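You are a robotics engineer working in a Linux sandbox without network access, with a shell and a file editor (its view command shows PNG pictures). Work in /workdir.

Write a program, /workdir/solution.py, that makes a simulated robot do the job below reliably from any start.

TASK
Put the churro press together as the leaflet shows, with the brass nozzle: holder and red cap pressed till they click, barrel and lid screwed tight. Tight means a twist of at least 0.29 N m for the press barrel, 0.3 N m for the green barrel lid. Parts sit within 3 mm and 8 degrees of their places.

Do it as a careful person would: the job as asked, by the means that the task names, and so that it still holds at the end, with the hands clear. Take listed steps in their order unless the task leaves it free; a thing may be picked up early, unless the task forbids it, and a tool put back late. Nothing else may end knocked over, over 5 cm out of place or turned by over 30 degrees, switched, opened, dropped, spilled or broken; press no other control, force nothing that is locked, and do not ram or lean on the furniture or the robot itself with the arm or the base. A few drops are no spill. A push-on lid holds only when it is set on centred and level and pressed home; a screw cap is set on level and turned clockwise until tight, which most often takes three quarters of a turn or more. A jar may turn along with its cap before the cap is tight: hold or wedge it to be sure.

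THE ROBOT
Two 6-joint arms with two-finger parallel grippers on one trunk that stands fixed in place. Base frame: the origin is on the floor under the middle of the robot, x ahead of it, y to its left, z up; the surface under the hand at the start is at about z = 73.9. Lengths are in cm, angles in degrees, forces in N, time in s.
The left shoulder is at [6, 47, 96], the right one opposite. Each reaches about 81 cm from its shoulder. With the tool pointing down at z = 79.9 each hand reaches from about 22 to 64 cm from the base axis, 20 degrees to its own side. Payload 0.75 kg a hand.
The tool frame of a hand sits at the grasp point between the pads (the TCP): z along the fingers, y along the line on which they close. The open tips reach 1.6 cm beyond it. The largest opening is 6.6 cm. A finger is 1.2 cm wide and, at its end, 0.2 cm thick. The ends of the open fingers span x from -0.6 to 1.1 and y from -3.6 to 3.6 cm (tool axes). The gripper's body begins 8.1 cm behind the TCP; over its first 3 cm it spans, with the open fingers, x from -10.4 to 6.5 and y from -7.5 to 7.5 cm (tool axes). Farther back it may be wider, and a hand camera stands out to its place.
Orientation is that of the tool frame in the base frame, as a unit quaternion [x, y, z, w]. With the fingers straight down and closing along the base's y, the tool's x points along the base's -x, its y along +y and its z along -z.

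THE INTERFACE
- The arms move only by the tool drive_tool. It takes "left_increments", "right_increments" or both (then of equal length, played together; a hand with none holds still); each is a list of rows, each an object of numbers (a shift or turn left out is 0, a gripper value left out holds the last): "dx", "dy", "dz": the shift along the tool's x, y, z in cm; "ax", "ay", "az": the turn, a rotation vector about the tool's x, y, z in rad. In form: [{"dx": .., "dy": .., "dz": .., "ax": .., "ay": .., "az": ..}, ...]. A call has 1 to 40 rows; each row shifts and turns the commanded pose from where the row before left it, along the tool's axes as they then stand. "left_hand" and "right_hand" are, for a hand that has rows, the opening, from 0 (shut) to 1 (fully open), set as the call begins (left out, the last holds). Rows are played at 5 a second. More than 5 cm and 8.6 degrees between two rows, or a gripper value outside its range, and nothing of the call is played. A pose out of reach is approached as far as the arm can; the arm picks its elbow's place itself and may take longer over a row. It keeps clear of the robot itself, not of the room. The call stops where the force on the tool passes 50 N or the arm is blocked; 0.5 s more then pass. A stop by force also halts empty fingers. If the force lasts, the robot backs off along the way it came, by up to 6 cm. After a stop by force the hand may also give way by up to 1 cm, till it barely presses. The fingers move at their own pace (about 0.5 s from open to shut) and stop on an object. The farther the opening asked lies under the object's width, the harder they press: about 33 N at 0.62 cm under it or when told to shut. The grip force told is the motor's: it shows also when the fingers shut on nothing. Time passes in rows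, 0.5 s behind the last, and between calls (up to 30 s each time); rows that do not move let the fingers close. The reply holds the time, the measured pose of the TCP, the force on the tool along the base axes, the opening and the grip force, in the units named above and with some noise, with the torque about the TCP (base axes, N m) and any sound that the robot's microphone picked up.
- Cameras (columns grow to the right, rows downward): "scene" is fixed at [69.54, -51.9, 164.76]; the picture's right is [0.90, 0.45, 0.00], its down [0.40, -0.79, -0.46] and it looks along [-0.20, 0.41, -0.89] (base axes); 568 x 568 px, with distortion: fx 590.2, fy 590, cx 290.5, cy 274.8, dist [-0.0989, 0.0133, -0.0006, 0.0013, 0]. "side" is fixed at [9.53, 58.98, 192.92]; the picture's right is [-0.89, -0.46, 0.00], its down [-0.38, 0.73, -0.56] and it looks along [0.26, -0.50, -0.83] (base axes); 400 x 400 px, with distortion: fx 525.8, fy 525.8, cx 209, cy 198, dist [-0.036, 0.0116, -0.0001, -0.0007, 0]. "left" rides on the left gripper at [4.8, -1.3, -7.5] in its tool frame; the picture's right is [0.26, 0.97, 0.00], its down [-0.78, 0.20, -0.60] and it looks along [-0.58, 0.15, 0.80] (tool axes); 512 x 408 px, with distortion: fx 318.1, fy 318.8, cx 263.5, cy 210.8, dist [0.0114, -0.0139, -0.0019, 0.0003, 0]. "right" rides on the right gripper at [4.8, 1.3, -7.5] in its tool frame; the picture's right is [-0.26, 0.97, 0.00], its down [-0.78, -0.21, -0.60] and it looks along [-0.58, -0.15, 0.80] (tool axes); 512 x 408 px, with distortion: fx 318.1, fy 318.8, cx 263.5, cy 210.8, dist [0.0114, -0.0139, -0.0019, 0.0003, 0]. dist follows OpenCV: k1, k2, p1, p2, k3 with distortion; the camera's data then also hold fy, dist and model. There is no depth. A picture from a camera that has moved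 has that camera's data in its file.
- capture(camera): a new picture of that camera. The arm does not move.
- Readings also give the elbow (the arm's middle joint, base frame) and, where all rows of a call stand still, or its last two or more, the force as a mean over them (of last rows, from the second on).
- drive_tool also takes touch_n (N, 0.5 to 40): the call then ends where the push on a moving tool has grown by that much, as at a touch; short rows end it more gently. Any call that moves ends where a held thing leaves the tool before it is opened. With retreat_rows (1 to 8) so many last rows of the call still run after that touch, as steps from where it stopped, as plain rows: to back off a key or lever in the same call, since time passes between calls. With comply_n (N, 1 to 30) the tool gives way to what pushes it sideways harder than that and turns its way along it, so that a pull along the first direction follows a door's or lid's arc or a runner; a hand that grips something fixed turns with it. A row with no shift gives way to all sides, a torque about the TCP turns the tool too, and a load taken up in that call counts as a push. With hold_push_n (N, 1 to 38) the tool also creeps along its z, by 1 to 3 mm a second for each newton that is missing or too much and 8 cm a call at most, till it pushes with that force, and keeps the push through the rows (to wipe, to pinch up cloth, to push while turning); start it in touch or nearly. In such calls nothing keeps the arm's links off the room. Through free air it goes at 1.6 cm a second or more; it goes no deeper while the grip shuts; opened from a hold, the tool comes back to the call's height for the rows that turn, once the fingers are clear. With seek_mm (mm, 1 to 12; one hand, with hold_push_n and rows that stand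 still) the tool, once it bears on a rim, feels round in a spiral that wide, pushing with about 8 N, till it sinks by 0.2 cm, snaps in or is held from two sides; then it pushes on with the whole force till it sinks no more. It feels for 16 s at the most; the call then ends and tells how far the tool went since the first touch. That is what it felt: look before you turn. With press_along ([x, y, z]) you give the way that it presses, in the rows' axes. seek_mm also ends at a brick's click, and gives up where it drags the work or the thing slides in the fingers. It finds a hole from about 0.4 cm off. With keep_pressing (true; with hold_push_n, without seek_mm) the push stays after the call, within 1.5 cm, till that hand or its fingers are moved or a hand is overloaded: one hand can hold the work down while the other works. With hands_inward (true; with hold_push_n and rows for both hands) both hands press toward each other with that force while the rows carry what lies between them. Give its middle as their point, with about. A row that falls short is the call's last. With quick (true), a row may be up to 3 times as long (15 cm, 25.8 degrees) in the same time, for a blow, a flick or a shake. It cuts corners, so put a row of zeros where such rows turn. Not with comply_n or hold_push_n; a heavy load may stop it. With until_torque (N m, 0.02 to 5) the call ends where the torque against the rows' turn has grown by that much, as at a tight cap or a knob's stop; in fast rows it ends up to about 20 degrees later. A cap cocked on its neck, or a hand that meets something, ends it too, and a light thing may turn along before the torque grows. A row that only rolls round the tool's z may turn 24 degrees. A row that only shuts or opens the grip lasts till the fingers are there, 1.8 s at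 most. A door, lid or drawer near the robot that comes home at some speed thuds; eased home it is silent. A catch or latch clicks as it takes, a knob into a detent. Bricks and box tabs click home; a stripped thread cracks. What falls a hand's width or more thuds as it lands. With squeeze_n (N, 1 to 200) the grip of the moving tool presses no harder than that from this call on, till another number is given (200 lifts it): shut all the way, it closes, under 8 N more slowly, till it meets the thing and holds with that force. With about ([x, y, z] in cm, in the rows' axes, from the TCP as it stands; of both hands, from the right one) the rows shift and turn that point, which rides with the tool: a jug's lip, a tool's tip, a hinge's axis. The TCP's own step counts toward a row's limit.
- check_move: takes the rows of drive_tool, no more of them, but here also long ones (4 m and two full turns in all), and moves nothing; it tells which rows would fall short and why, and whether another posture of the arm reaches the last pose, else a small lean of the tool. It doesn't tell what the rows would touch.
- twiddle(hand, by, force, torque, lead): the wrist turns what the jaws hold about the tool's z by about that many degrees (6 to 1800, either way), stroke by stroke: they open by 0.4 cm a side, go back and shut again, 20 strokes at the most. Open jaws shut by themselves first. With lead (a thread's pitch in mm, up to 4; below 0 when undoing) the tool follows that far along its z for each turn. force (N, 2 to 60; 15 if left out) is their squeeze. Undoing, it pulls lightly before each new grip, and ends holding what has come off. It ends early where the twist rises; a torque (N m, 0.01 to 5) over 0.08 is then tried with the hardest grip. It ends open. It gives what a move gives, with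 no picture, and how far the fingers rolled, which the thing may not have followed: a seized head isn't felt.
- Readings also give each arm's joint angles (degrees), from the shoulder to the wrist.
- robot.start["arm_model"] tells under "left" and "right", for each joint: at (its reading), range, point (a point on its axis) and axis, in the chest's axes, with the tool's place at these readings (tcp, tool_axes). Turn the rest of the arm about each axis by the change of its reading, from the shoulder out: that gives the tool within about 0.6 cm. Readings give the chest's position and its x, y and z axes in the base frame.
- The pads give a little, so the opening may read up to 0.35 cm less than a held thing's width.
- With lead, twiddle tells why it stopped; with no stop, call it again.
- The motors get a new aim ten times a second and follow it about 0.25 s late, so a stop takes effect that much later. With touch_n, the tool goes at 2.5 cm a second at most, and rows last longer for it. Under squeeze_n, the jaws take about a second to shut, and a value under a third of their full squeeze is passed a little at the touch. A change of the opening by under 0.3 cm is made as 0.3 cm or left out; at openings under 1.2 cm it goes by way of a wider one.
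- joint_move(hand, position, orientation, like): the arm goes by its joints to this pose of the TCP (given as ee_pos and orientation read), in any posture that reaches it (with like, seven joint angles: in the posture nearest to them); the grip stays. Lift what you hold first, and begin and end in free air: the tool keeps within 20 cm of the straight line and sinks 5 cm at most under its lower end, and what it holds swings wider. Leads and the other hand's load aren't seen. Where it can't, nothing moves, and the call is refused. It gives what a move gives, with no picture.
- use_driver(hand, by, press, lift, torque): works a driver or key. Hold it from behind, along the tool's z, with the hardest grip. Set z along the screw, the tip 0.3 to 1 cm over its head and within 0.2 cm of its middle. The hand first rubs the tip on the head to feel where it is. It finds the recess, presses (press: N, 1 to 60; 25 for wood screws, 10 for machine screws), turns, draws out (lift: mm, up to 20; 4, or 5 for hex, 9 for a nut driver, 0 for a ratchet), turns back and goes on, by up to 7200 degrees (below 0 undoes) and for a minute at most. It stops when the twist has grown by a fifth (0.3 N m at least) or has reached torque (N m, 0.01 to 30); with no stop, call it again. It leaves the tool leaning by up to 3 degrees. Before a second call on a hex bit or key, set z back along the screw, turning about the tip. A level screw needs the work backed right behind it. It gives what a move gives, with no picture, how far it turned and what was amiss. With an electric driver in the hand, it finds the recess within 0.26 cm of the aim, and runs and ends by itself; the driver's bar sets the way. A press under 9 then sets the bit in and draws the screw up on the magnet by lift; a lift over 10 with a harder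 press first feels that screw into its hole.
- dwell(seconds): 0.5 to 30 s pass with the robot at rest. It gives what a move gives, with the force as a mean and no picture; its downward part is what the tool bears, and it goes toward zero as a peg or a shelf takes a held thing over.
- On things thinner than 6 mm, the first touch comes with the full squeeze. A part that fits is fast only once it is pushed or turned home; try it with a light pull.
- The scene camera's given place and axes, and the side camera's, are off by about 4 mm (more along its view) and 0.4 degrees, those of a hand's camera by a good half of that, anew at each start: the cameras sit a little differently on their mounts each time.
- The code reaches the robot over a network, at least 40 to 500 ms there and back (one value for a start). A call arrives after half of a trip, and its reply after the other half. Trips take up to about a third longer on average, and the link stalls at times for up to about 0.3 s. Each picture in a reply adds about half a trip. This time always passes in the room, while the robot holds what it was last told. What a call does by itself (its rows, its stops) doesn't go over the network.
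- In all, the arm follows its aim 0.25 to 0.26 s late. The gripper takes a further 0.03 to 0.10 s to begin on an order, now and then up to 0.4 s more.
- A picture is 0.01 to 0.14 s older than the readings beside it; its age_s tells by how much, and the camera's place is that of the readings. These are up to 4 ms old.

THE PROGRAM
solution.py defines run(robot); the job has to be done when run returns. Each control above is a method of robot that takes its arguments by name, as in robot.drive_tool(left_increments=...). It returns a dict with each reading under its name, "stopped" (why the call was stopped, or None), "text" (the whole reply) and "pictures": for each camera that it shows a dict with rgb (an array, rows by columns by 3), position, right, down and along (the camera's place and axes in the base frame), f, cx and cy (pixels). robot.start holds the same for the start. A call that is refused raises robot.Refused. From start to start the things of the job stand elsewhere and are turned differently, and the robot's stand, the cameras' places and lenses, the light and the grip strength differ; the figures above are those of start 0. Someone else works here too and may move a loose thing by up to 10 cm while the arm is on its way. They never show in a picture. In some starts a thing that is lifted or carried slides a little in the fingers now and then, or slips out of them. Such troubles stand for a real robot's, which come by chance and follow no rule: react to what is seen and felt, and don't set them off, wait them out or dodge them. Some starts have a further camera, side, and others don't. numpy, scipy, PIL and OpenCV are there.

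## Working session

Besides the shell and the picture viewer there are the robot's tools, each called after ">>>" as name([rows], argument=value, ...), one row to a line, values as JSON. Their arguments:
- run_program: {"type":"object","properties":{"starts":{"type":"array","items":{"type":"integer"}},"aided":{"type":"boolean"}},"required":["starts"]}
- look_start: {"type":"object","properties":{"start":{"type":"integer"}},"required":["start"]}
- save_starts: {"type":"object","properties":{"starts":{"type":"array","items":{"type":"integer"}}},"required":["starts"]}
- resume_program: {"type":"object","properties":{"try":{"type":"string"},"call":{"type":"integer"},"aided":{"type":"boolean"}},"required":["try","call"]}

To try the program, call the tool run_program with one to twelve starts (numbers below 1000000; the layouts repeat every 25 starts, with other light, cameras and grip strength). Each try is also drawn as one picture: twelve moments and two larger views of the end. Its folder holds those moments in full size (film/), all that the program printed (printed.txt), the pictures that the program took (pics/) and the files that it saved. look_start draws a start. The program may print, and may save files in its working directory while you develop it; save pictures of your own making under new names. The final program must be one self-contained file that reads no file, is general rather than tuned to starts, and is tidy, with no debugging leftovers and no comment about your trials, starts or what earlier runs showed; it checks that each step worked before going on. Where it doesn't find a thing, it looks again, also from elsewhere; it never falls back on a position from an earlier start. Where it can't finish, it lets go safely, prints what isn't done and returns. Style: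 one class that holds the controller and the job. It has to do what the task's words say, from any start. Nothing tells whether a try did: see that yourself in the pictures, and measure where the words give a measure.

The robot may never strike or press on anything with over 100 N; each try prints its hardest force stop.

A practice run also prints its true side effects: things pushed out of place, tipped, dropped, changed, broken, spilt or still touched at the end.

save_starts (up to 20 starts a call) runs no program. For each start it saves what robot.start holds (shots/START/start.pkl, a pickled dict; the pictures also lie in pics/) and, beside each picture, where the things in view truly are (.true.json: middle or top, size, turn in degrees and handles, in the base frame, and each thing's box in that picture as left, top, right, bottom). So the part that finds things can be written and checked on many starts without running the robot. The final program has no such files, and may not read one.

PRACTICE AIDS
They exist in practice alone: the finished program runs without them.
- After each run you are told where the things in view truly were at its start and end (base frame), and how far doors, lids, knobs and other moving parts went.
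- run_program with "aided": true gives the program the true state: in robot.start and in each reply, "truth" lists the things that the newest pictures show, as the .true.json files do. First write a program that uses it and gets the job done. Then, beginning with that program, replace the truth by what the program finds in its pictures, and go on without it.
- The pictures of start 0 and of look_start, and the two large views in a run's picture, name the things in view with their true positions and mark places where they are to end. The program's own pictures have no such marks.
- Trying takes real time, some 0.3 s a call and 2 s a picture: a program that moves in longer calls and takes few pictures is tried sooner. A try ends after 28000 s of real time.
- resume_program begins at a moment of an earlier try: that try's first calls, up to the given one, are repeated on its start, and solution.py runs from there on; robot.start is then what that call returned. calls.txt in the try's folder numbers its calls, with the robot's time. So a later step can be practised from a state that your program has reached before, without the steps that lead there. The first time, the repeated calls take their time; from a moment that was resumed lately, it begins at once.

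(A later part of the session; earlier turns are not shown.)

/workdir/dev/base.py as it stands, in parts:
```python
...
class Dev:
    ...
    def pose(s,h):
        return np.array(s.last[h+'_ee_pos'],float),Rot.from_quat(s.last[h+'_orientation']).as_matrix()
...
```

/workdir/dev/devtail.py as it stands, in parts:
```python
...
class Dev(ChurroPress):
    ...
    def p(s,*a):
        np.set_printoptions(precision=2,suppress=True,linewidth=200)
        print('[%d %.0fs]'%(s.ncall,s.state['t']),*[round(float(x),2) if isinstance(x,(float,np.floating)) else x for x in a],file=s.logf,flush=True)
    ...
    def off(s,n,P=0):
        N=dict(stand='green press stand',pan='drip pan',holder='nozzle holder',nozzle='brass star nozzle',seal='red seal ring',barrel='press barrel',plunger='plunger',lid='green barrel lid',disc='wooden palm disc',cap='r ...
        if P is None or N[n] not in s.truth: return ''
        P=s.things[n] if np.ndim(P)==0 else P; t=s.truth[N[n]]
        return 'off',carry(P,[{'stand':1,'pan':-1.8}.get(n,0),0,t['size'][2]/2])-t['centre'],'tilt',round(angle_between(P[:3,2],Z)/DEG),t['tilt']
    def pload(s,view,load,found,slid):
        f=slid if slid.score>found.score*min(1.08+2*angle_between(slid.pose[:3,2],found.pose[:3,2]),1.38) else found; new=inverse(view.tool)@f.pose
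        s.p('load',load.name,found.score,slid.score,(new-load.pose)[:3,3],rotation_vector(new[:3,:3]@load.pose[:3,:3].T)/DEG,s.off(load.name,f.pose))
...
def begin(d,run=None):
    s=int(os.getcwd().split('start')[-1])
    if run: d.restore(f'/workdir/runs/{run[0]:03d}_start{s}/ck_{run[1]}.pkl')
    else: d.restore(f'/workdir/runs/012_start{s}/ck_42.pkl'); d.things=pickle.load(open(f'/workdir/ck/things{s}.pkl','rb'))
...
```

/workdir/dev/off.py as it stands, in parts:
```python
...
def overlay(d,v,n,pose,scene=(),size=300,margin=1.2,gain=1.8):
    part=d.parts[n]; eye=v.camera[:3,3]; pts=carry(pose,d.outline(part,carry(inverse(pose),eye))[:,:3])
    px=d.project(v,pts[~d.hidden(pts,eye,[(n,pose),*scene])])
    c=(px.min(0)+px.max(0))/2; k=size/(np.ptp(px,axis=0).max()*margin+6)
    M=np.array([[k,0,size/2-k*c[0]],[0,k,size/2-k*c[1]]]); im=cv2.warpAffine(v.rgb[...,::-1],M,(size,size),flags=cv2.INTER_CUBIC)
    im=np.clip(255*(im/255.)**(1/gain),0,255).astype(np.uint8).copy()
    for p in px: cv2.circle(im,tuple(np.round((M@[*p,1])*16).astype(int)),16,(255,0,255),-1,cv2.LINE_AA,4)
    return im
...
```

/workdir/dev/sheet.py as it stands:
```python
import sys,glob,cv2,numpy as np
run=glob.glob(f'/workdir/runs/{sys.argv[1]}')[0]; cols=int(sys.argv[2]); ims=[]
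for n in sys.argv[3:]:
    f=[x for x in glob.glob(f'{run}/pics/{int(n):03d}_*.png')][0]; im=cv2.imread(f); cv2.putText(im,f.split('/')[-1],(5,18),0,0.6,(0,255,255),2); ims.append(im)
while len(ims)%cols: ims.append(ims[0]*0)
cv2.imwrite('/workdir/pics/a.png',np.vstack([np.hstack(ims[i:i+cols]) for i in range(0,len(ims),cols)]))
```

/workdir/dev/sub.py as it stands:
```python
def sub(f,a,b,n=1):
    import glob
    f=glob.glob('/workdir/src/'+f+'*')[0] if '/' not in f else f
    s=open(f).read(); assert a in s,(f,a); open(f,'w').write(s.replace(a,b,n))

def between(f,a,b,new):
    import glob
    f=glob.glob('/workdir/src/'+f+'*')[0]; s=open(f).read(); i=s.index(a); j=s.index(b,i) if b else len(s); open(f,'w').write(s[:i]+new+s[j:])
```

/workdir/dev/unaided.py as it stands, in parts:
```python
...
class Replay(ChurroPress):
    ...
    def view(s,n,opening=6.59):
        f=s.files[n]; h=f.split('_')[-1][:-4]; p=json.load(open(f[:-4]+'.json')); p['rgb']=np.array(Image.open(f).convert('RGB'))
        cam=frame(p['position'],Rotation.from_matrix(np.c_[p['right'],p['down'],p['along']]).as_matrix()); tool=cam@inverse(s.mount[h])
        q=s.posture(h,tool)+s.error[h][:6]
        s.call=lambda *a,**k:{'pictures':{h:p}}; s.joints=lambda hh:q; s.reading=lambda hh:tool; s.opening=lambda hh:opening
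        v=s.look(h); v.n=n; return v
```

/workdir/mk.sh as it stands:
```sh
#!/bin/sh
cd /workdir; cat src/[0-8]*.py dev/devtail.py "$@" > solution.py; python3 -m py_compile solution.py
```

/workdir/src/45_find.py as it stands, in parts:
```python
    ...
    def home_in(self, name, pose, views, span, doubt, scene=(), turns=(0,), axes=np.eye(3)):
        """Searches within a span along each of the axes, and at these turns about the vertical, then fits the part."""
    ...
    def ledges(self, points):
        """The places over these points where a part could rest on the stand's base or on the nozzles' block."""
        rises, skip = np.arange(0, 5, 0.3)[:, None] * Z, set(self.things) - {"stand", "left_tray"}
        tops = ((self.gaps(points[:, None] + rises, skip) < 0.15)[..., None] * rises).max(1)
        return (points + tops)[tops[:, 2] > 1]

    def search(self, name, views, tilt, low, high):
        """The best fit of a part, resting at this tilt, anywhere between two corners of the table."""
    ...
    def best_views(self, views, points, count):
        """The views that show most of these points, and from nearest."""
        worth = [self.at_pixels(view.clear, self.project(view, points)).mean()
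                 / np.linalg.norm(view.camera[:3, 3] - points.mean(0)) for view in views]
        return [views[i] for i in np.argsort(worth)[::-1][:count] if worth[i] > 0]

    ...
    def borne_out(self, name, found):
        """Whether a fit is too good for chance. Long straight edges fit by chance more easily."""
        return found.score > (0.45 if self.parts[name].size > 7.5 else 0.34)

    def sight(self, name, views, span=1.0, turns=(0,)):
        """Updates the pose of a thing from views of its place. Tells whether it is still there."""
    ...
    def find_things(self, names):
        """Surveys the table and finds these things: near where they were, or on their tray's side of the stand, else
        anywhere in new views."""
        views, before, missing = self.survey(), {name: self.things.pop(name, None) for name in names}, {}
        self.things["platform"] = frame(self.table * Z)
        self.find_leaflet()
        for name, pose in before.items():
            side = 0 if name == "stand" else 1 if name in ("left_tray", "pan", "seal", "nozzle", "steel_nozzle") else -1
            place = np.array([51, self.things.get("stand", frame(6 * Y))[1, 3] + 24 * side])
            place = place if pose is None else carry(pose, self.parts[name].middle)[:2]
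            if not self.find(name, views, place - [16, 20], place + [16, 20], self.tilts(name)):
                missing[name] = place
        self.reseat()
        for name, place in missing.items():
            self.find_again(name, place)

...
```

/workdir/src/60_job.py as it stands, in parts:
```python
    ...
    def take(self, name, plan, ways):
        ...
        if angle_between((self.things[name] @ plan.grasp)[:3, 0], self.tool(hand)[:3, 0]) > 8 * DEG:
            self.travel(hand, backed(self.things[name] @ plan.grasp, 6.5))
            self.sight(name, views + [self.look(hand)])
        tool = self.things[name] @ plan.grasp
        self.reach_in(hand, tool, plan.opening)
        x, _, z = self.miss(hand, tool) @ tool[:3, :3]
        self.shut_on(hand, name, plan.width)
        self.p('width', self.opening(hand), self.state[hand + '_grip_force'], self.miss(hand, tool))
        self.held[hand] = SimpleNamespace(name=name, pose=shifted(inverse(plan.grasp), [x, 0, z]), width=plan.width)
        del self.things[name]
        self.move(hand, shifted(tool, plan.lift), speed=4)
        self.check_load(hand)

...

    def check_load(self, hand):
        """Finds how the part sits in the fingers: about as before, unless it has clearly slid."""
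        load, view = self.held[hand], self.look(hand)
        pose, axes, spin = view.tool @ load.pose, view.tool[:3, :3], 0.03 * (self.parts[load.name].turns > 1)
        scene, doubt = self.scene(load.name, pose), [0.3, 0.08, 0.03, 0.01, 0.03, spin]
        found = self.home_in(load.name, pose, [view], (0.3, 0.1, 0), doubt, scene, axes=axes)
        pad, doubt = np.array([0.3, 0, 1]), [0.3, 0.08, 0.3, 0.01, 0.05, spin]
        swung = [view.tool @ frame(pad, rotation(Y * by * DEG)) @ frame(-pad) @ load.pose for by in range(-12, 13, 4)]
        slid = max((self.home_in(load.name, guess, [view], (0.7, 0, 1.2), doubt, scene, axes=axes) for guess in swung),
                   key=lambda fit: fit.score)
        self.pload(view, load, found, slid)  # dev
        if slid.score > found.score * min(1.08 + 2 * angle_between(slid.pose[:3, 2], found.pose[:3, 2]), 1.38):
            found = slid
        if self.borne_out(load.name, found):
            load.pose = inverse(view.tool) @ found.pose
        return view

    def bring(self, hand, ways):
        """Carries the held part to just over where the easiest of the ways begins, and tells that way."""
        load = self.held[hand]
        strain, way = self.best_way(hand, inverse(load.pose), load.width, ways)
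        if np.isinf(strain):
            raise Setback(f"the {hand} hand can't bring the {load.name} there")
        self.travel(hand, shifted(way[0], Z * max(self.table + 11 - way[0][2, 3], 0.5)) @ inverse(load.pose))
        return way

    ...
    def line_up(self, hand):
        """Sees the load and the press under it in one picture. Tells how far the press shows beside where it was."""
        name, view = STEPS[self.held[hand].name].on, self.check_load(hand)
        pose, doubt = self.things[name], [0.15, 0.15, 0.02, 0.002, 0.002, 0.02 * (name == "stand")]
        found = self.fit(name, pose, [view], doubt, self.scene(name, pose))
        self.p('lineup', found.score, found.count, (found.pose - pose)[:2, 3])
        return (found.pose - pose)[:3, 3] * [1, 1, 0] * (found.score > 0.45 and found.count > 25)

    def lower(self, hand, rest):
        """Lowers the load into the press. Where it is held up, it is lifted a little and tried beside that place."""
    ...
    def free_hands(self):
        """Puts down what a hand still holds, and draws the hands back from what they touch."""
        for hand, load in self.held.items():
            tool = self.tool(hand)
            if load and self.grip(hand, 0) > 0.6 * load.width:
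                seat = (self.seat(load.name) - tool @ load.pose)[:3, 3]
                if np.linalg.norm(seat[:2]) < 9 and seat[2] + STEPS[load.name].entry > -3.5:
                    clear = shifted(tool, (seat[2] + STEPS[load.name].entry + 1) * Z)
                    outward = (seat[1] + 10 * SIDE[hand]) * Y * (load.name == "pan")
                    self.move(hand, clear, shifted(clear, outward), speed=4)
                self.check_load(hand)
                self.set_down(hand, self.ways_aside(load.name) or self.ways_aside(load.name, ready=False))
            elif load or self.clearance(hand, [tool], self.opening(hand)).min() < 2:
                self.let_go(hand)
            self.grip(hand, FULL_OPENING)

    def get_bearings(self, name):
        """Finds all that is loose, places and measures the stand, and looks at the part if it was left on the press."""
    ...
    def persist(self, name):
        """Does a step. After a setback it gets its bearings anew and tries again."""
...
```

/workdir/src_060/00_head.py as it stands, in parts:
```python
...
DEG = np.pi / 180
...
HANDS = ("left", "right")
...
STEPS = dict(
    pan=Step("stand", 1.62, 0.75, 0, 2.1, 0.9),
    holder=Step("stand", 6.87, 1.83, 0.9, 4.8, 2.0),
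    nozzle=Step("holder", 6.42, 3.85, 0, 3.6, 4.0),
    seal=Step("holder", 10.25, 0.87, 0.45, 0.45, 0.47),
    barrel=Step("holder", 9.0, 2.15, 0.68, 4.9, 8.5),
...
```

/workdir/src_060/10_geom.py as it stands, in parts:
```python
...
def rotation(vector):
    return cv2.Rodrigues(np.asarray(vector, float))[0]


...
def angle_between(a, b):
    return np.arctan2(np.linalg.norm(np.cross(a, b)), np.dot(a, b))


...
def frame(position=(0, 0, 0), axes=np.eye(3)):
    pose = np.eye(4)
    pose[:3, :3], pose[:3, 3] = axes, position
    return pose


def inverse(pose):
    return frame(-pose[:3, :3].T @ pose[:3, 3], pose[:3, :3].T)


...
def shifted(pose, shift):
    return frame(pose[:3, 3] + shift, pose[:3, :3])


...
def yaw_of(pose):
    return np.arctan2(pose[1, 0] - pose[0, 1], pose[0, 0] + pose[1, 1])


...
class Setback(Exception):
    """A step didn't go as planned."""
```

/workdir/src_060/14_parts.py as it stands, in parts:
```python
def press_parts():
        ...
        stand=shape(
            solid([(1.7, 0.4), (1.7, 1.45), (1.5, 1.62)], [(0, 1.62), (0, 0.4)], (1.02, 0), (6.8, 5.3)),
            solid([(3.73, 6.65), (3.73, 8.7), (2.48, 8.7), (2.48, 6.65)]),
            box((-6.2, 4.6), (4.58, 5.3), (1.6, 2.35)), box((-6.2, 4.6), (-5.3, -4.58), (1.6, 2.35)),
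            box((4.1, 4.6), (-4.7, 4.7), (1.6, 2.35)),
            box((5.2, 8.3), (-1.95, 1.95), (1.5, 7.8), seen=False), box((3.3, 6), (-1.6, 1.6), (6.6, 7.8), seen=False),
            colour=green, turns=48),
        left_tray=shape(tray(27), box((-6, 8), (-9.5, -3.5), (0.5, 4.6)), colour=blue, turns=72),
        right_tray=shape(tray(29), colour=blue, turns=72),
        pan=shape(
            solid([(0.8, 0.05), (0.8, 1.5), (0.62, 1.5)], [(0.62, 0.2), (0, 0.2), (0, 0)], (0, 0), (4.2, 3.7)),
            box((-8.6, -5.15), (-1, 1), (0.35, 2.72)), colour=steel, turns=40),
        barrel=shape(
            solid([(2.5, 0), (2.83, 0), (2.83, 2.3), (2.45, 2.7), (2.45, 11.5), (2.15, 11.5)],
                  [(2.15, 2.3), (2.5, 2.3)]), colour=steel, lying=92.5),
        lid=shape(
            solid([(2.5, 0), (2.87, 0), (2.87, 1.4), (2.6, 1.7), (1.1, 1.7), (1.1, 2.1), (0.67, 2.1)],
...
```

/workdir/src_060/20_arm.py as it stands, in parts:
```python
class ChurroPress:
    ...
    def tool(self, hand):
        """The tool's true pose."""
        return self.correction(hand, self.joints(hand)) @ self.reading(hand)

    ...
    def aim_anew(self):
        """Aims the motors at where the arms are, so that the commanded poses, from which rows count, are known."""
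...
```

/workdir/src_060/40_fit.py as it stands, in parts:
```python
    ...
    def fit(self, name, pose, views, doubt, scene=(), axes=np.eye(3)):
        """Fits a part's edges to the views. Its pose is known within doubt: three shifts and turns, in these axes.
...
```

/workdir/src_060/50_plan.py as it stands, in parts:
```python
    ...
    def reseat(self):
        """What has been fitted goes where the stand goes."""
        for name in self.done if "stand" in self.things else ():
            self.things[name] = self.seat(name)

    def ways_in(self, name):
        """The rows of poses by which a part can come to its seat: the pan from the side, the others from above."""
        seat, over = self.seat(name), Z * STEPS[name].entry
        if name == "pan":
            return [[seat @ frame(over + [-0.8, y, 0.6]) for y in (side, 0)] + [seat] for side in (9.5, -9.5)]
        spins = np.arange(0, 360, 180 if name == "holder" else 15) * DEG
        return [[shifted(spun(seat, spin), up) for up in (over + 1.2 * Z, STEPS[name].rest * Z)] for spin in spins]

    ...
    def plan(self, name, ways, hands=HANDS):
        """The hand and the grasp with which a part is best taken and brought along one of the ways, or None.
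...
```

View /workdir/pics/a.png

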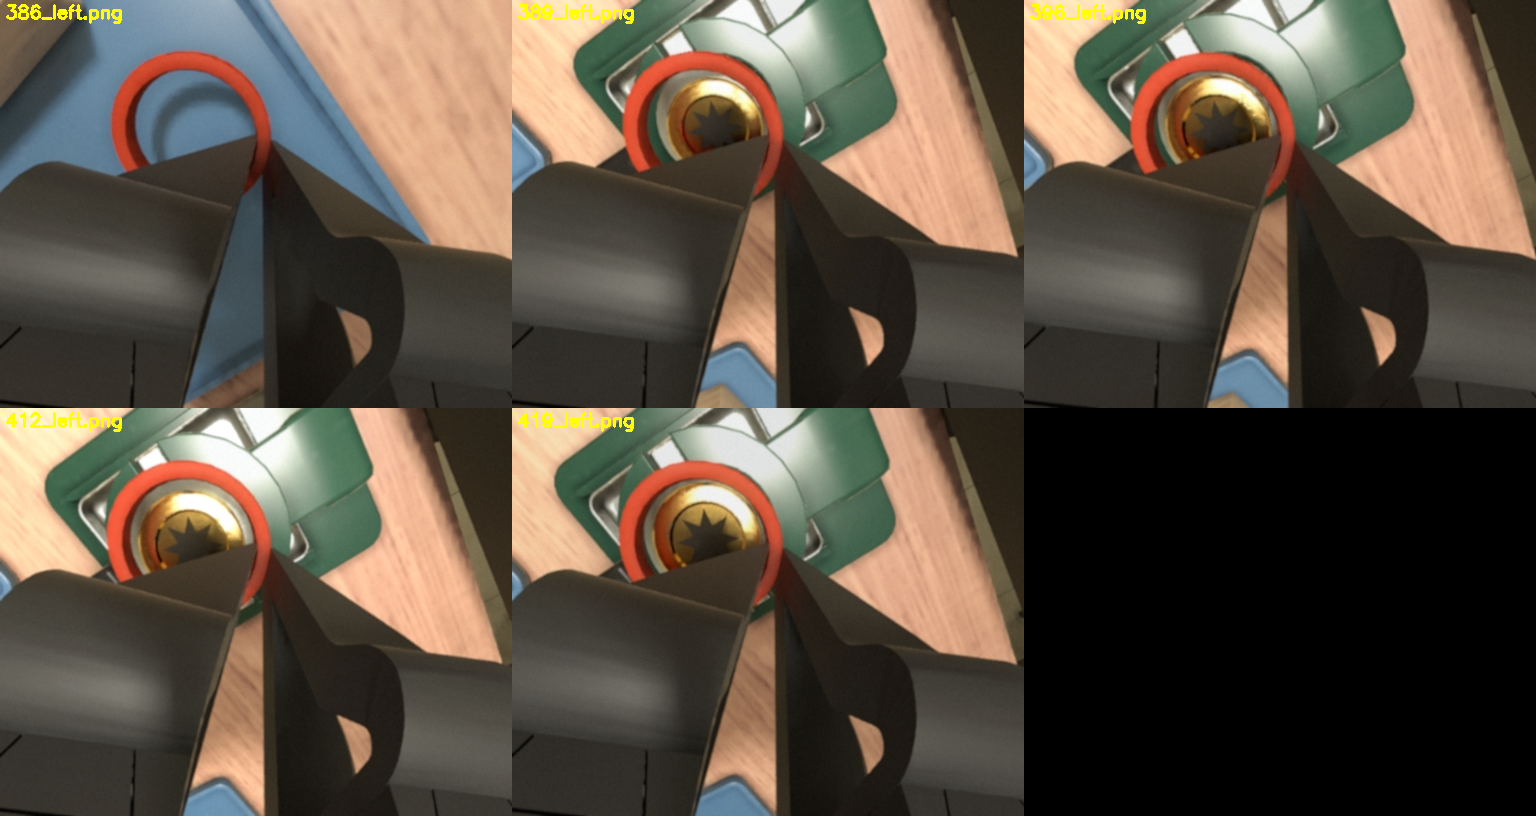

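```bash
cd /workdir && sed -n 385,392p runs/060_start208/calls.txt | tr '\n' ';'; cat > solution.py <<'EOF'
def run(robot):
    r = robot.start
    print(r["text"])
    robot.capture(camera="right")
    r = robot.capture(camera="left")
    for t in r["truth"]:
        if "seal" in t["name"] or "stand" in t["name"]:
            print({k: t[k] for k in t if k != "box"})
EOF
```

```text
385 642.4 s drive_tool;386 643.4 s drive_tool;387 645.4 s drive_tool;388 653.9 s drive_tool;389 654.0 s capture;390 657.8 s drive_tool;391 657.9 s capture;392 661.8 s drive_tool;
```

>>> resume_program(try="060_start208", call=384, aided=true)

```text
start 208: the program ran to its end; ended at 641 s after 2 calls; force stops 0; side effects: cp star is still touched; cp seal is still touched; picture: runs/066_start208/film.png
truly, at the start (base frame, cm): green press stand middle [47.8, 3.8, 79.0], turned 73.0 degrees; drip pan middle [59.1, 34.1, 76.7], turned -96.0 degrees; brass star nozzle middle [61.6, 25.1, 77.7], turned 113.0 degrees; red seal ring middle [50.1, 30.0, 75.7], turned -96.0 degrees; plunger middle [59.2, -21.9, 82.1], turned -95.0 degrees; wooden palm disc middle [54.3, -30.1, 76.1], turned -131.0 degrees; nozzle holder middle [49.0, -12.0, 77.0], turned -95.0 degrees; press barrel middle [60.9, -13.7, 78.2], turned -143.0 degrees; green barrel lid middle [49.8, -20.9, 76.3], turned -104.0 degrees; red end cap middle [40.1, -21.8, 75.5], turned 115.0 degrees; plunger tray middle [53.7, -21.9, 75.3], turned -95.0 degrees; plain steel nozzle middle [53.0, 21.4, 77.8], turned -96.0 degrees
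truly, at the end (base frame, cm): green press stand middle [30.9, -3.9, 79.0], turned 83.0 degrees; drip pan middle [34.4, -4.3, 78.0], turned 84.0 degrees; brass star nozzle middle [31.8, -3.9, 84.0], turned 62.0 degrees; red seal ring middle [31.6, -3.8, 86.2], turned -87.0 degrees; plunger middle [59.2, -21.9, 82.1], turned -95.0 degrees; wooden palm disc middle [54.3, -30.1, 76.1], turned -131.0 degrees; nozzle holder middle [31.8, -4.0, 83.7], turned -97.0 degrees; press barrel middle [60.2, -12.8, 78.2], turned 127.0 degrees; green barrel lid middle [49.8, -20.9, 76.3], turned -104.0 degrees; red end cap middle [40.1, -21.8, 75.5], turned 115.0 degrees; plain steel nozzle middle [53.0, 21.4, 77.8], turned -96.0 degrees; plunger tray middle [53.7, -21.9, 75.3], turned -95.0 degrees; nozzle tray middle [56.7, 27.5, 77.0], turned -96.0 degrees
t: 640.5
left_ee_pos: [30.31, -0.71, 88.13]
left_orientation: [-0.345, 0.925, -0.03, -0.157]
left_force: [-2.3, 1.4, 3.5]
left_mean force: [-2.03, 2.52, 2.64]
left_moment: [0.03, 0.04, -0.07]
left_gripper_width: 2.36
left_grip_force: 0.0
left_joint angles: [56.2, 41.6, 0.0, 62.6, 18.9, 77.3, 92.6]
left_elbow: [19.5, 26.7, 114.49]
right_ee_pos: [26.96, -36.5, 104.94]
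right_orientation: [-0.545, 0.838, -0.025, -0.002]
right_force: [1.5, 0.4, 1.0]
right_mean force: [1.46, 1.27, 1.02]
right_moment: [0.04, -0.13, -0.06]
right_gripper_width: 6.59
right_grip_force: 0.1
right_joint angles: [29.0, -23.6, 0.0, 115.5, -2.8, 88.2, -37.1]
right_elbow: [0.3, -50.22, 125.88]
left joints allow a turn about the tool's z of: [260.0, -80.0]
chest position: [0.0, 0.01, 96.0]
chest axes: [[1.0, 0.0, 0.0], [0.0, 1.0, 0.0], [0.0, 0.0, 1.0]]
{'name': 'green press stand', 'centre': [30.9, -3.9, 79.0], 'size': [14.0, 17.0, 8.7], 'yaw': 83.0, 'tilt': 0, 'foot_top_z': [74.7, 83.4]}
{'name': 'red seal ring', 'centre': [31.6, -3.8, 86.2], 'size': [4.7, 4.7, 0.9], 'yaw': -87.0, 'tilt': 11, 'foot_top_z': [85.2, 87.2]}
```

>>> resume_program(try="060_start208", call=382, aided=true)

```text
start 208: the program ran to its end; ended at 639 s after 2 calls; force stops 0; side effects: cp seal is still touched; picture: runs/067_start208/film.png
truly, at the start (base frame, cm): green press stand middle [47.8, 3.8, 79.0], turned 73.0 degrees; drip pan middle [59.1, 34.1, 76.7], turned -96.0 degrees; brass star nozzle middle [61.6, 25.1, 77.7], turned 113.0 degrees; red seal ring middle [50.1, 30.0, 75.7], turned -96.0 degrees; plunger middle [59.2, -21.9, 82.1], turned -95.0 degrees; wooden palm disc middle [54.3, -30.1, 76.1], turned -131.0 degrees; nozzle holder middle [49.0, -12.0, 77.0], turned -95.0 degrees; press barrel middle [60.9, -13.7, 78.2], turned -143.0 degrees; green barrel lid middle [49.8, -20.9, 76.3], turned -104.0 degrees; red end cap middle [40.1, -21.8, 75.5], turned 115.0 degrees; plunger tray middle [53.7, -21.9, 75.3], turned -95.0 degrees; plain steel nozzle middle [53.0, 21.4, 77.8], turned -96.0 degrees
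truly, at the end (base frame, cm): green press stand middle [30.1, -2.8, 79.0], turned 86.0 degrees; drip pan middle [33.6, -3.2, 78.1], turned 86.0 degrees; brass star nozzle middle [31.1, -3.0, 83.4], turned 57.0 degrees; red seal ring middle [31.1, -2.9, 85.9], turned -93.0 degrees; plunger middle [59.2, -21.9, 82.1], turned -95.0 degrees; wooden palm disc middle [54.3, -30.1, 76.1], turned -131.0 degrees; nozzle holder middle [31.1, -2.9, 83.2], turned -95.0 degrees; press barrel middle [60.2, -12.8, 78.2], turned 127.0 degrees; green barrel lid middle [49.8, -20.9, 76.3], turned -104.0 degrees; red end cap middle [40.1, -21.8, 75.5], turned 115.0 degrees; plain steel nozzle middle [53.0, 21.4, 77.8], turned -96.0 degrees; plunger tray middle [53.7, -21.9, 75.3], turned -95.0 degrees; nozzle tray middle [56.7, 27.5, 77.0], turned -96.0 degrees
t: 638.3
left_ee_pos: [30.53, -0.48, 87.71]
left_orientation: [-0.352, 0.923, -0.028, -0.155]
left_force: [5.8, -10.0, 0.7]
left_moment: [0.11, 0.02, 0.06]
left_gripper_width: 0.34
left_grip_force: 32.9
left_joint angles: [56.0, 41.7, 0.0, 63.2, 18.7, 76.8, 93.1]
left_elbow: [19.71, 26.82, 114.4]
right_ee_pos: [26.92, -36.6, 104.87]
right_orientation: [-0.544, 0.839, -0.024, -0.004]
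right_force: [2.7, 1.5, 1.5]
right_moment: [-0.11, 0.05, -0.05]
right_gripper_width: 6.59
right_grip_force: 0.1
right_joint angles: [28.8, -23.6, 0.0, 115.6, -2.8, 88.3, -37.0]
right_elbow: [0.31, -50.22, 125.9]
left joints allow a turn about the tool's z of: [260.0, -80.0]
chest position: [0.0, 0.01, 96.0]
chest axes: [[1.0, 0.0, 0.0], [0.0, 1.0, 0.0], [0.0, 0.0, 1.0]]
{'name': 'green press stand', 'centre': [30.1, -2.8, 79.0], 'size': [14.0, 17.0, 8.7], 'yaw': 86.0, 'tilt': 0, 'foot_top_z': [74.7, 83.4]}
{'name': 'red seal ring', 'centre': [31.1, -2.9, 85.9], 'size': [4.7, 4.7, 0.9], 'yaw': -93.0, 'tilt': 3, 'foot_top_z': [85.3, 86.5]}
```

```bash
cd /workdir && ls runs/066_start208/pics runs/067_start208/pics | grep png; python3 - <<'EOF'
import glob,cv2,numpy as np
ims=[]
for r in ('067','066'):
    fs=sorted(f for f in glob.glob(f'/workdir/runs/{r}_start208/pics/*.png') if '/000' not in f)[-2:]
    for f in fs:
        im=cv2.imread(f)
        if 'right' in f: im=cv2.resize(im[190:326,341:512],(512,408),interpolation=cv2.INTER_CUBIC)
        ims.append(im)
cv2.imwrite('/workdir/pics/a.png',np.vstack([np.hstack(ims[:2]),np.hstack(ims[2:])]))
EOF
```

```text
429_right.png
430_left.png
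427_right.png
428_left.png
```

View /workdir/pics/a.png

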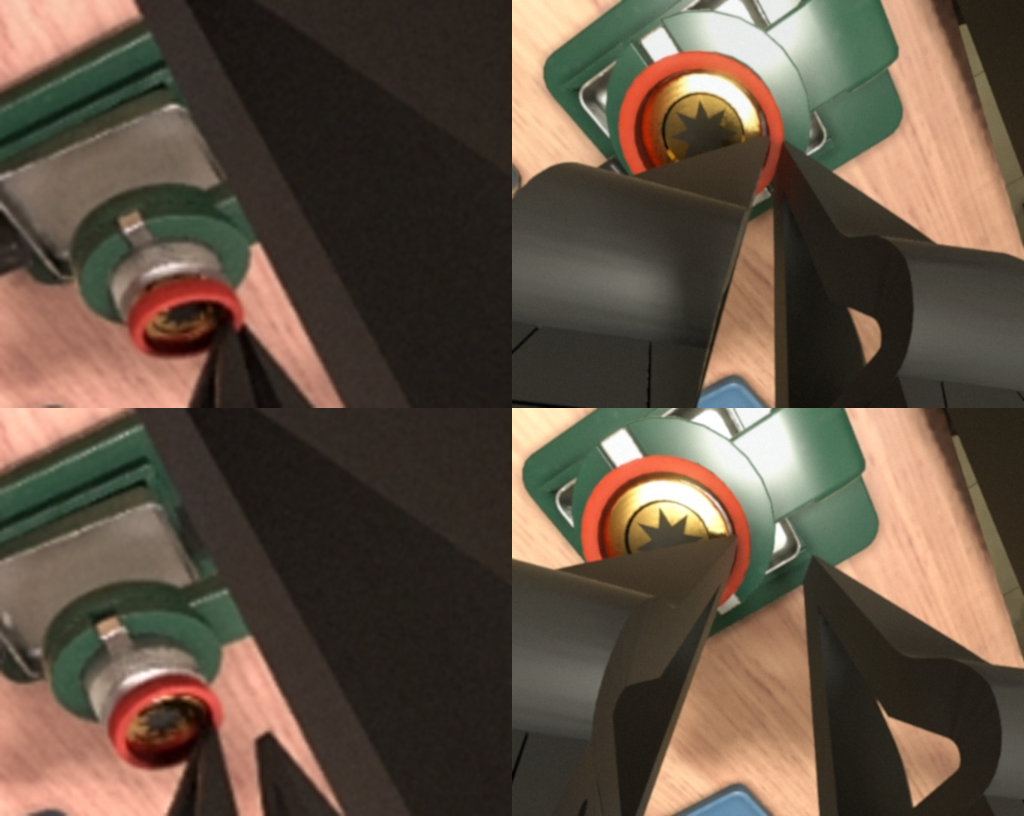

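```bash
cd /workdir && ls runs/060_start219/pics | grep png | sort -n | sed 's/.png//; s/_left/l/; s/_right/r/' | tr '\n' ' '
```

```text
000l 000r 000_scene 000_side 010l 013l 016l 018l 021l 023l 026l 028l 031l 035r 037r 040r 042r 045r 047r 050r 052r 055r 059l 065l 067l 070l 072l 075l 077l 079l 082l 084l 088r 090r 093r 095r 097r 100r 102r 104r 107r 111l 152l 155r 157r 160r 163l 165l 167l 172l 174r 175l 185l 187r 188l 207l 209l 211l 213l 244l 247r 249r 252r 255l 257l 259l 263r 265r 267r 283r 285r 287r 292r 294l 295r 304r 306l 307r 327r 329r 331r 335l 349r 351r 353r 359l 364l 366l 368l 371l 373l 375l 377l 379l 381l 384r 386r 389r 391r 393r 395r 397r 399r 401r 405r 407r 409r 412l 414l 416l 420l 422r 423l 432l 434r 435l 456l 458l 460l 464l 466r 467l 476l 478r 479l 504l 506l 508l 510l 512l 514l 516l 518l 520l 523r 526r 528r 530r 532r 534r 536r 538r 540r 544r 546r 548r 551l 553l 555l 558r 560r 562r 568r 570l 571r 581r 583l 584r 603r 605r 607r 609l 792l 796r 798r 800r 804r 806l 807r 818r 820l 821r 846r 848r 850r 855l 857l 859l 861l 863l 865l 867l 869l 871l 874r 876r 878r 880r 882r 885r 887r 889r 891r 894r 896r 898r 900r 902r 904r 906r 908r 911l 914l 916l 918l 920l 923r 925r 927r 929r 931r 933r 936l 938l 940l 942l 944l 946l 949l 951l 953l 956r 958r 960r 963l 965l 967l 971l 973r 974l 982l 985r 986l 1013l 1015l 1017l 1022r 1024l 1025r 1035r 1037l 1038r 1061r 1063r 1065r 1067l 1239l 1242r 1244r 1246r 1250r 1252l 1253r 1262r 1264l 1265r 1286r 1288r 1290r 1294r 1296l 1297r 1299r 1307r 1309l 1310r 1328r 1330r 1332r 1335l 1351r 1353r 1355r 
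```

```bash
cd /workdir && python3 dev/sheet.py 060_start219 3 804 807 818 820 821 846 848 971 974; grep -n "" runs/060_start219/calls.txt | awk -F'[: ]' '$5=="capture"{printf "%s ",$1}' | tr ' ' '\n' | awk '$1>740 && $1<810' | tr '\n' ' '
```

```text
742 744 746 750 752 753 764 766 767 791 793 795 800 802 804 806 808 
```

View /workdir/pics/a.png

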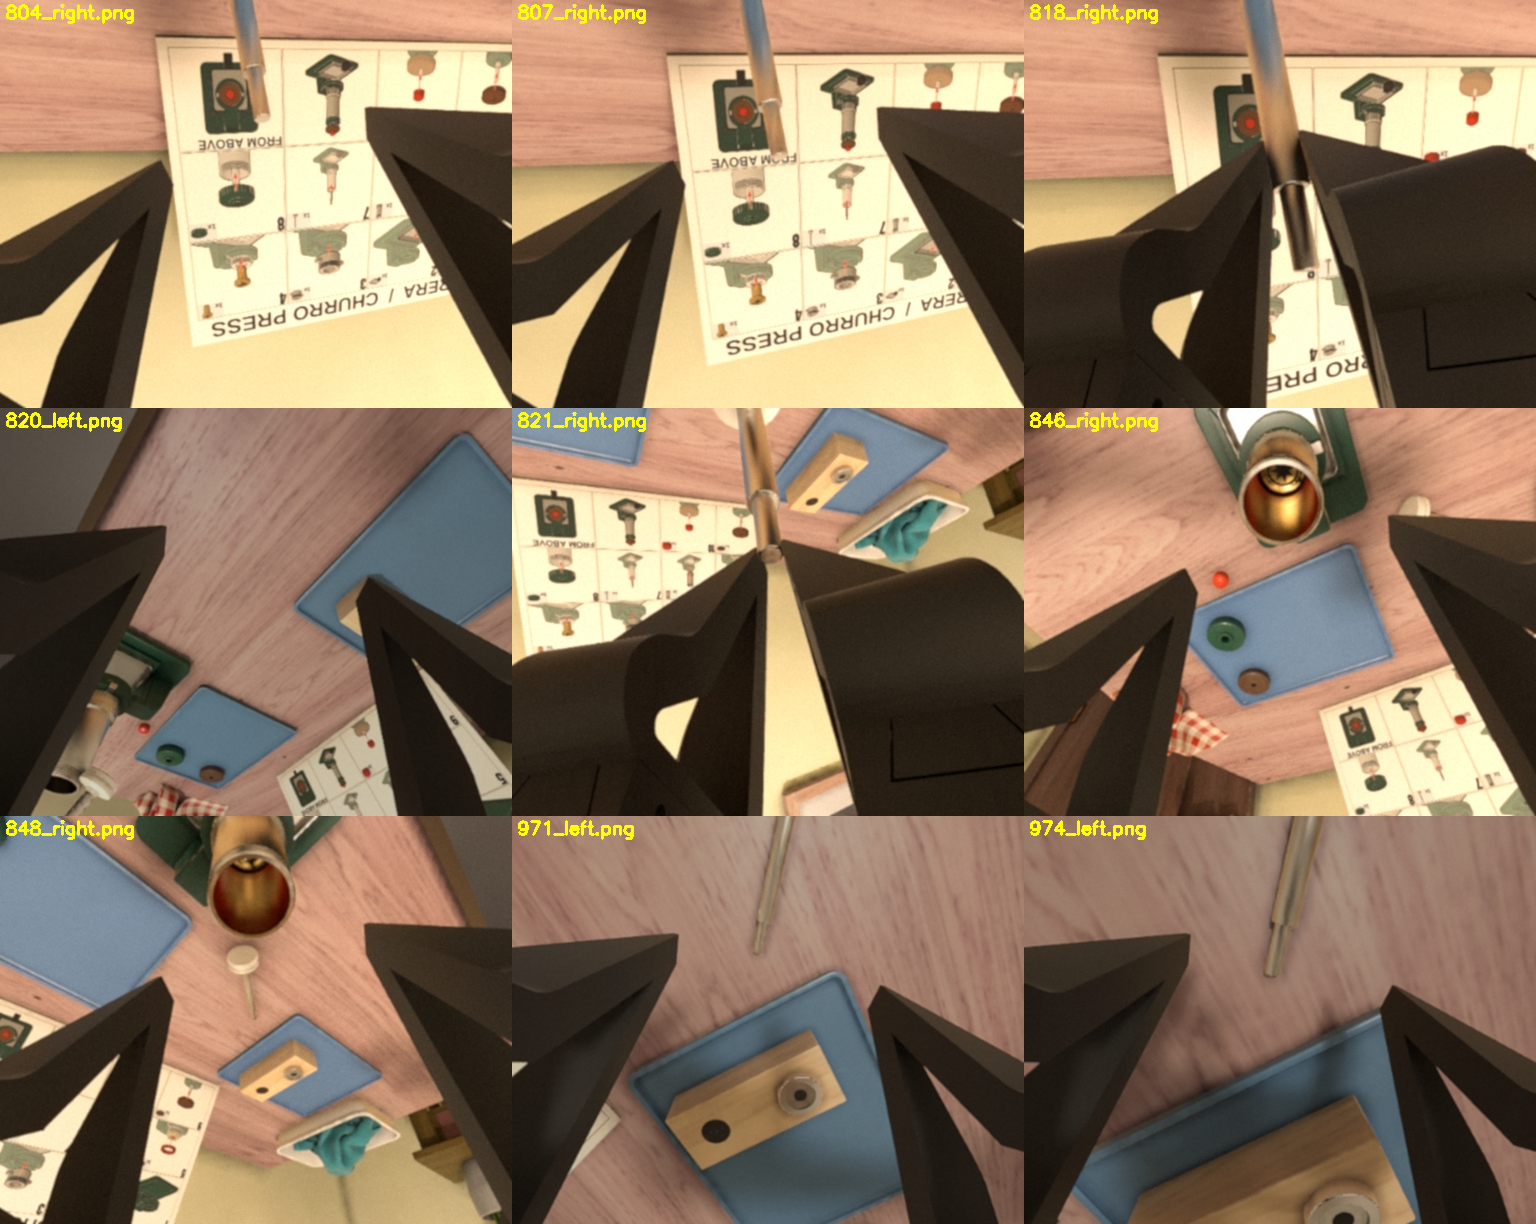

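```bash
cd /workdir && python3 - <<'EOF'
import re,glob,numpy as np
np.set_printoptions(precision=2,suppress=True,linewidth=200)
for name in ('pan','holder','barrel','lid','cap','seal','nozzle','plunger','disc'):
    rows=[]
    for f in sorted(glob.glob('runs/0[456]*/dev.txt')):
        for l in open(f):
            m=re.search(rf'\[(\d+) .*load {name} ([\d.]+) ([\d.]+)',l)
            if m: rows.append((max(float(m[2]),float(m[3])),f[5:17].strip('/d'),m[1]))
    rows.sort(); print(name,len(rows),'median',rows[len(rows)//2][0],rows[:5])
EOF
cat > /tmp/t7.py <<'EOF'
exec(open('/workdir/dev/unaided.py').read())
d=Replay('060_start219'); print(d.table); d.rel=lambda n:''
d.pload=lambda view,load,found,slid: print('load',found.score,found.count,slid.score,slid.count)
d.things['plunger']=frame([62.4,-10.4,d.table+0.6]); d.sight('plunger',d.best_views(d.first,np.array([[62.4,-10.4,80]]),6)); d.sight('plunger',[d.view(807)])
v=d.view(818,1.15); P=inverse(v.tool)@shifted(d.things.pop('plunger'),2.5*Z); print(P)
d.held['right']=SimpleNamespace(name='plunger',pose=P,width=1.2)
look=d.look
for n,o in ((818,1.15),(821,0.75)):
    d.look=look; v=d.view(n,o); d.look=lambda h:v; d.check_load('right'); print(d.held['right'].pose[:3,3])
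EOF
python3 /tmp/t7.py
```

```text
pan 144 median 0.58 [(0.25, '040_start64', '221'), (0.3, '040_start67', '238'), (0.31, '040_start67', '135'), (0.36, '040_start67', '284'), (0.36, '040_start67', '299')]
holder 74 median 0.63 [(0.54, '053_start80', '371'), (0.55, '053_start80', '368'), (0.55, '054_start118', '236'), (0.56, '040_start72', '169'), (0.56, '054_start116', '327')]
barrel 59 median 0.66 [(0.46, '040_start72', '317'), (0.49, '040_start72', '321'), (0.5, '057_start112', '1103'), (0.51, '040_start64', '639'), (0.52, '040_start64', '623')]
lid 56 median 0.48 [(0.37, '040_start72', '693'), (0.38, '040_start72', '707'), (0.4, '054_start116', '753'), (0.41, '040_start72', '594'), (0.41, '040_start72', '675')]
cap 72 median 0.6 [(0.45, '054_start118', '905'), (0.49, '046_start78', '1018'), (0.49, '056_start106', '896'), (0.5, '040_start60', '987'), (0.5, '057_start123', '1627')]
seal 65 median 0.78 [(0.68, '040_start60', '316'), (0.69, '049_start81', '536'), (0.69, '056_start104', '363'), (0.7, '046_start94', '397'), (0.7, '057_start123', '723')]
nozzle 110 median 0.54 [(0.2, '040_start70', '409'), (0.21, '040_start70', '412'), (0.3, '040_start70', '389'), (0.4, '040_start70', '376'), (0.44, '040_start70', '365')]
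plunger 70 median 0.63 [(0.42, '054_start116', '705'), (0.5, '040_start61', '609'), (0.53, '054_start117', '662'), (0.54, '054_start116', '702'), (0.54, '055_start117', '653')]
disc 46 median 0.55 [(0.46, '040_start72', '915'), (0.46, '056_start106', '854'), (0.47, '056_start101', '936'), (0.48, '054_start116', '951'), (0.48, '056_start105', '1172')]
74.65999999999927
sight plunger 0.53 0.46 0.85 [-0.03  0.28  0.18] 
sight plunger 0.59 0.27 0.56 [-0.04 -0.1  -0.16] 
[[-0.66 -0.39 -0.65  6.62]
 [-0.5   0.86 -0.    0.04]
 [ 0.56  0.32 -0.76  8.79]
 [ 0.    0.    0.    1.  ]]
load 0.5582164513000961 90 0.6840159811323541 87
[ 7.61 -0.01  8.61]
load 0.1931752982753342 61 0.39845272848955343 90
[ 5.48 -0.11 11.22]
```

```bash
cd /workdir && cat > /tmp/e.py <<'EOF'
exec(open('/workdir/dev/sub.py').read())
s=open('/workdir/src/60_job.py').read()
a=s.index('    def check_load'); b=s.index('    def bring')
s=s[:a]+'''    def check_load(self, hand):
        """Finds how the part sits in the fingers: about as before, unless it has clearly slid. If it then fits worse
        than it did, it is searched for farther off."""
        load, view = self.held[hand], self.look(hand)
        pose, axes, spin = view.tool @ load.pose, view.tool[:3, :3], 0.03 * (self.parts[load.name].turns > 1)
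        scene, doubt = self.scene(load.name, pose), [0.3, 0.08, 0.03, 0.01, 0.03, spin]
        found = self.home_in(load.name, pose, [view], (0.3, 0.1, 0), doubt, scene, axes=axes)
        pad, doubt = view.tool @ frame([0.3, 0, 1]), [0.3, 0.08, 0.3, 0.01, 0.05, spin]
        for swing, span in ((12, (0.7, 0, 1.2)), (36, (3, 0, 4))):
            swung = [pad @ frame(axes=rotation(Y * by * DEG)) @ inverse(pad) for by in range(-swing, swing + 1, 4)]
            slid = max((self.home_in(load.name, turn @ pose, [view], span, doubt, scene, axes=axes) for turn in swung),
                       key=lambda fit: fit.score)
            self.pload(view, load, found, slid)  # dev
            if slid.score > found.score * min(1.08 + 2 * angle_between(slid.pose[:3, 2], found.pose[:3, 2]), 1.38):
                found = slid
            if found.score > 0.8 * load.score:
                break
        if self.borne_out(load.name, found):
            load.pose, load.score = inverse(view.tool) @ found.pose, found.score
        return view

'''+s[b:]
open('/workdir/src/60_job.py','w').write(s)
sub('60','''        self.held[hand] = SimpleNamespace(name=name, pose=shifted(inverse(plan.grasp), [x, 0, z]), width=plan.width)
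''','''        pose = shifted(inverse(plan.grasp), [x, 0, z])
        self.held[hand] = SimpleNamespace(name=name, pose=pose, first_pose=pose, width=plan.width, score=0.5)
''')
sub('60','0.6 * load.width','0.45 * load.width')
EOF
python3 /tmp/e.py; sed -i "s/width=1.2)/width=1.2,score=0.5)/" /tmp/t7.py; cat >> /tmp/t7.py <<'EOF'
P=v.tool@d.held['right'].pose; print(P)
d.look=look; w=d.view(820)
cv2.imwrite('/workdir/pics/a.png',np.hstack([overlay(d,x,'plunger',P,size=500) for x in (v,w)]))
EOF
time python3 /tmp/t7.py
```

```text
74.65999999999927
sight plunger 0.53 0.46 0.85 [-0.03  0.28  0.18] 
sight plunger 0.59 0.27 0.56 [-0.04 -0.1  -0.16] 
[[-0.66 -0.39 -0.65  6.62]
 [-0.5   0.86 -0.    0.04]
 [ 0.56  0.32 -0.76  8.79]
 [ 0.    0.    0.    1.  ]]
load 0.5582164513000961 90 0.6840159811334988 87
[ 7.61 -0.01  8.61]
load 0.19317529827492913 61 0.39845272848686464 90
load 0.39845272848686464 90 0.6429855056495988 119
[ 5.11 -0.33 14.2 ]
[[ 0.92 -0.26 -0.29 33.3 ]
 [ 0.19  0.95 -0.26  0.75]
 [ 0.34  0.18  0.92 94.01]
 [ 0.    0.    0.    1.  ]]
real	0m8.684s
user	0m15.233s
sys	0m0.282s
```

View /workdir/pics/a.png

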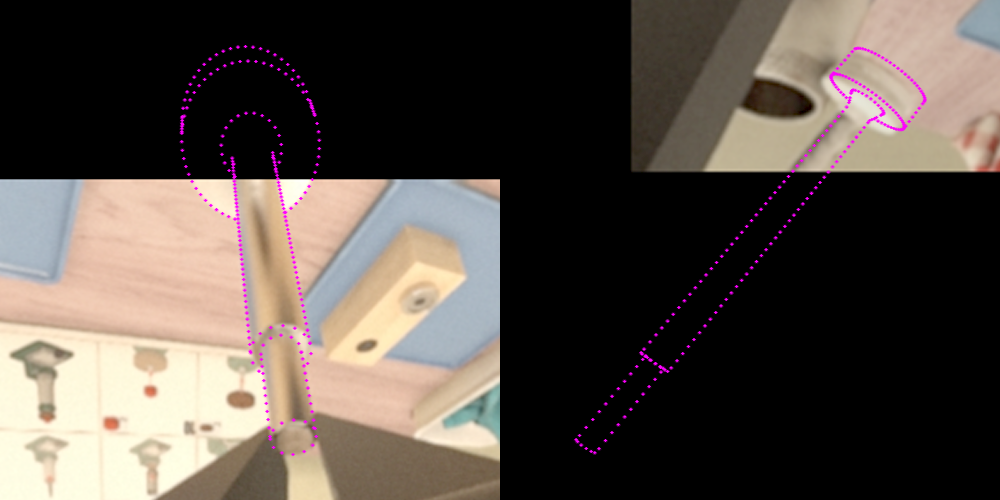

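```bash
cd /workdir && cat > /tmp/e.py <<'EOF'
exec(open('/workdir/dev/sub.py').read())
sub('60','''        pose = shifted(inverse(plan.grasp), [x, 0, z])
        self.held[hand] = SimpleNamespace(name=name, pose=pose, first_pose=pose, width=plan.width, score=0.5)
''','''        pose = shifted(inverse(plan.grasp), [x, 0, z])
        self.held[hand] = SimpleNamespace(name=name, pose=pose, width=plan.width, score=0.5)
''')
sub('60','''        name, view = STEPS[self.held[hand].name].on, self.check_load(hand)
''','''        load, before = self.held[hand], self.held[hand].pose
        name, view = STEPS[load.name].on, self.check_load(hand)
        if np.linalg.norm((load.pose - before)[:3, 3]) > 2.5:
            raise Setback(f"the {load.name} has slid far in the fingers")
''')
EOF
python3 /tmp/e.py
cat > /tmp/t8.py <<'EOF'
s=open('/tmp/t7.py').read(); exec(s[:s.index("look=d.look")])
held=d.held; d.held={h:None for h in HANDS}
def stand(a,b):
    R=rotation(Z*(-89+90)*DEG); d.things['stand']=frame(np.array([30.7,-2.7,d.table])-R@X,R); d.reseat()
    d.sight('stand',[d.view(n) for n in a],1.5,np.arange(-9,10,3)*DEG); d.reseat(); d.sight('stand',[d.view(n) for n in a]); P=d.things['stand']; print(P[:3,3],yaw_of(P)/DEG)
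    d.sight('stand',[d.view(n) for n in b]); d.error['left'][12:15]+=P[:3,3]-d.things['stand'][:3,3]
    d.things['stand']=frame(P[:3,3],rotation(Z*yaw_of(d.things['stand']))); d.reseat()
d.done=['pan','holder','nozzle','seal','barrel']
stand((544,546,548),(551,553,555))
V=[d.view(n) for n in sorted(d.files) if 504<=n<=540]; d.survey=lambda:V
d.find_things(['left_tray','right_tray','lid','disc','cap','steel_nozzle'])
d.held=held; v=d.view(818,1.15); d.look=lambda h:v; d.check_load('right')
pickle.dump({k:d.__dict__[k] for k in('error','table','cloud','things','held','done')},open('/workdir/runs/060_start219/ck_766.pkl','wb'))
EOF
python3 /tmp/t8.py | tail -12
cat > dev/x_t.py <<'EOF'
def experiment(d):
    begin(d,(60,766)); d.aim_anew()
    try: d.lower('right',d.ways_in('plunger')[0][-1])
    except Setback as e: d.p('SETBACK',e)
    d.get_bearings('plunger'); d.persist('plunger')
EOF
./mk.sh dev/x_t.py
```

```text
 [ 0.    0.    0.    1.  ]]
sight stand 0.56 0.48 0.46 [-0.1  0.2 -0.2] 
sight stand 0.58 0.5 0.46 [ 0.   -0.01 -0.  ] 
[29.6  -2.53 74.46] 1.015463772172327
sight stand 0.56 0.5 0.47 [-0.03 -0.2   0.04] 
find left_tray [0.5  0.65] 
find right_tray [0.73 0.63] 
find lid [0.68 0.55] 
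find disc [0.71 0.62] 
find cap [0.57 0.62] [0.43 0.44] 
find steel_nozzle [0.63 0.47] 
load 0.5582164513000961 90 0.6840159811334988 87
```

>>> resume_program(try="060_start219", call=766, aided=true)

```text
start 219: the program ran to its end; ended at 1942 s after 116 calls; force stops 0; side effects: none; picture: runs/068_start219/film.png
truly, at the start (base frame, cm): green press stand middle [50.5, 13.8, 78.8], turned -90.0 degrees; drip pan middle [54.6, 43.7, 76.4], turned -87.0 degrees; brass star nozzle middle [61.8, 26.3, 77.5], turned -57.0 degrees; red seal ring middle [46.4, 38.1, 75.5], turned -87.0 degrees; plunger middle [62.4, -10.4, 81.9], turned -55.0 degrees; wooden palm disc middle [60.1, -21.2, 75.8], turned -87.0 degrees; nozzle holder middle [48.2, -3.5, 76.7], turned -87.0 degrees; press barrel middle [59.2, -2.9, 80.8], turned -87.0 degrees; green barrel lid middle [49.1, -20.4, 76.1], turned 131.0 degrees; red end cap middle [41.0, -16.9, 75.2], turned -18.0 degrees; plain steel nozzle middle [50.7, 30.1, 77.6], turned -87.0 degrees; plunger tray middle [54.1, -12.7, 75.0], turned -87.0 degrees; nozzle tray middle [53.3, 36.8, 76.7], turned -87.0 degrees
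truly, at the end (base frame, cm): green press stand middle [30.7, -2.7, 78.8], turned -89.0 degrees; drip pan middle [26.9, -2.7, 77.4], turned -89.0 degrees; brass star nozzle middle [29.6, -2.7, 83.2], turned -101.0 degrees; red seal ring middle [29.7, -2.8, 85.1], turned -91.0 degrees; plunger middle [29.7, -2.7, 92.4], turned -7.0 degrees; wooden palm disc middle [60.1, -21.2, 75.8], turned -87.0 degrees; nozzle holder middle [29.7, -2.7, 82.9], turned -91.0 degrees; press barrel middle [29.7, -2.7, 89.2], turned -155.0 degrees; green barrel lid middle [49.1, -20.4, 76.1], turned 131.0 degrees; red end cap middle [41.0, -16.9, 75.2], turned -18.0 degrees; plain steel nozzle middle [50.7, 30.1, 77.6], turned -87.0 degrees; nozzle tray middle [53.3, 36.8, 76.7], turned -87.0 degrees; plunger tray middle [54.1, -12.7, 75.0], turned -87.0 degrees
```

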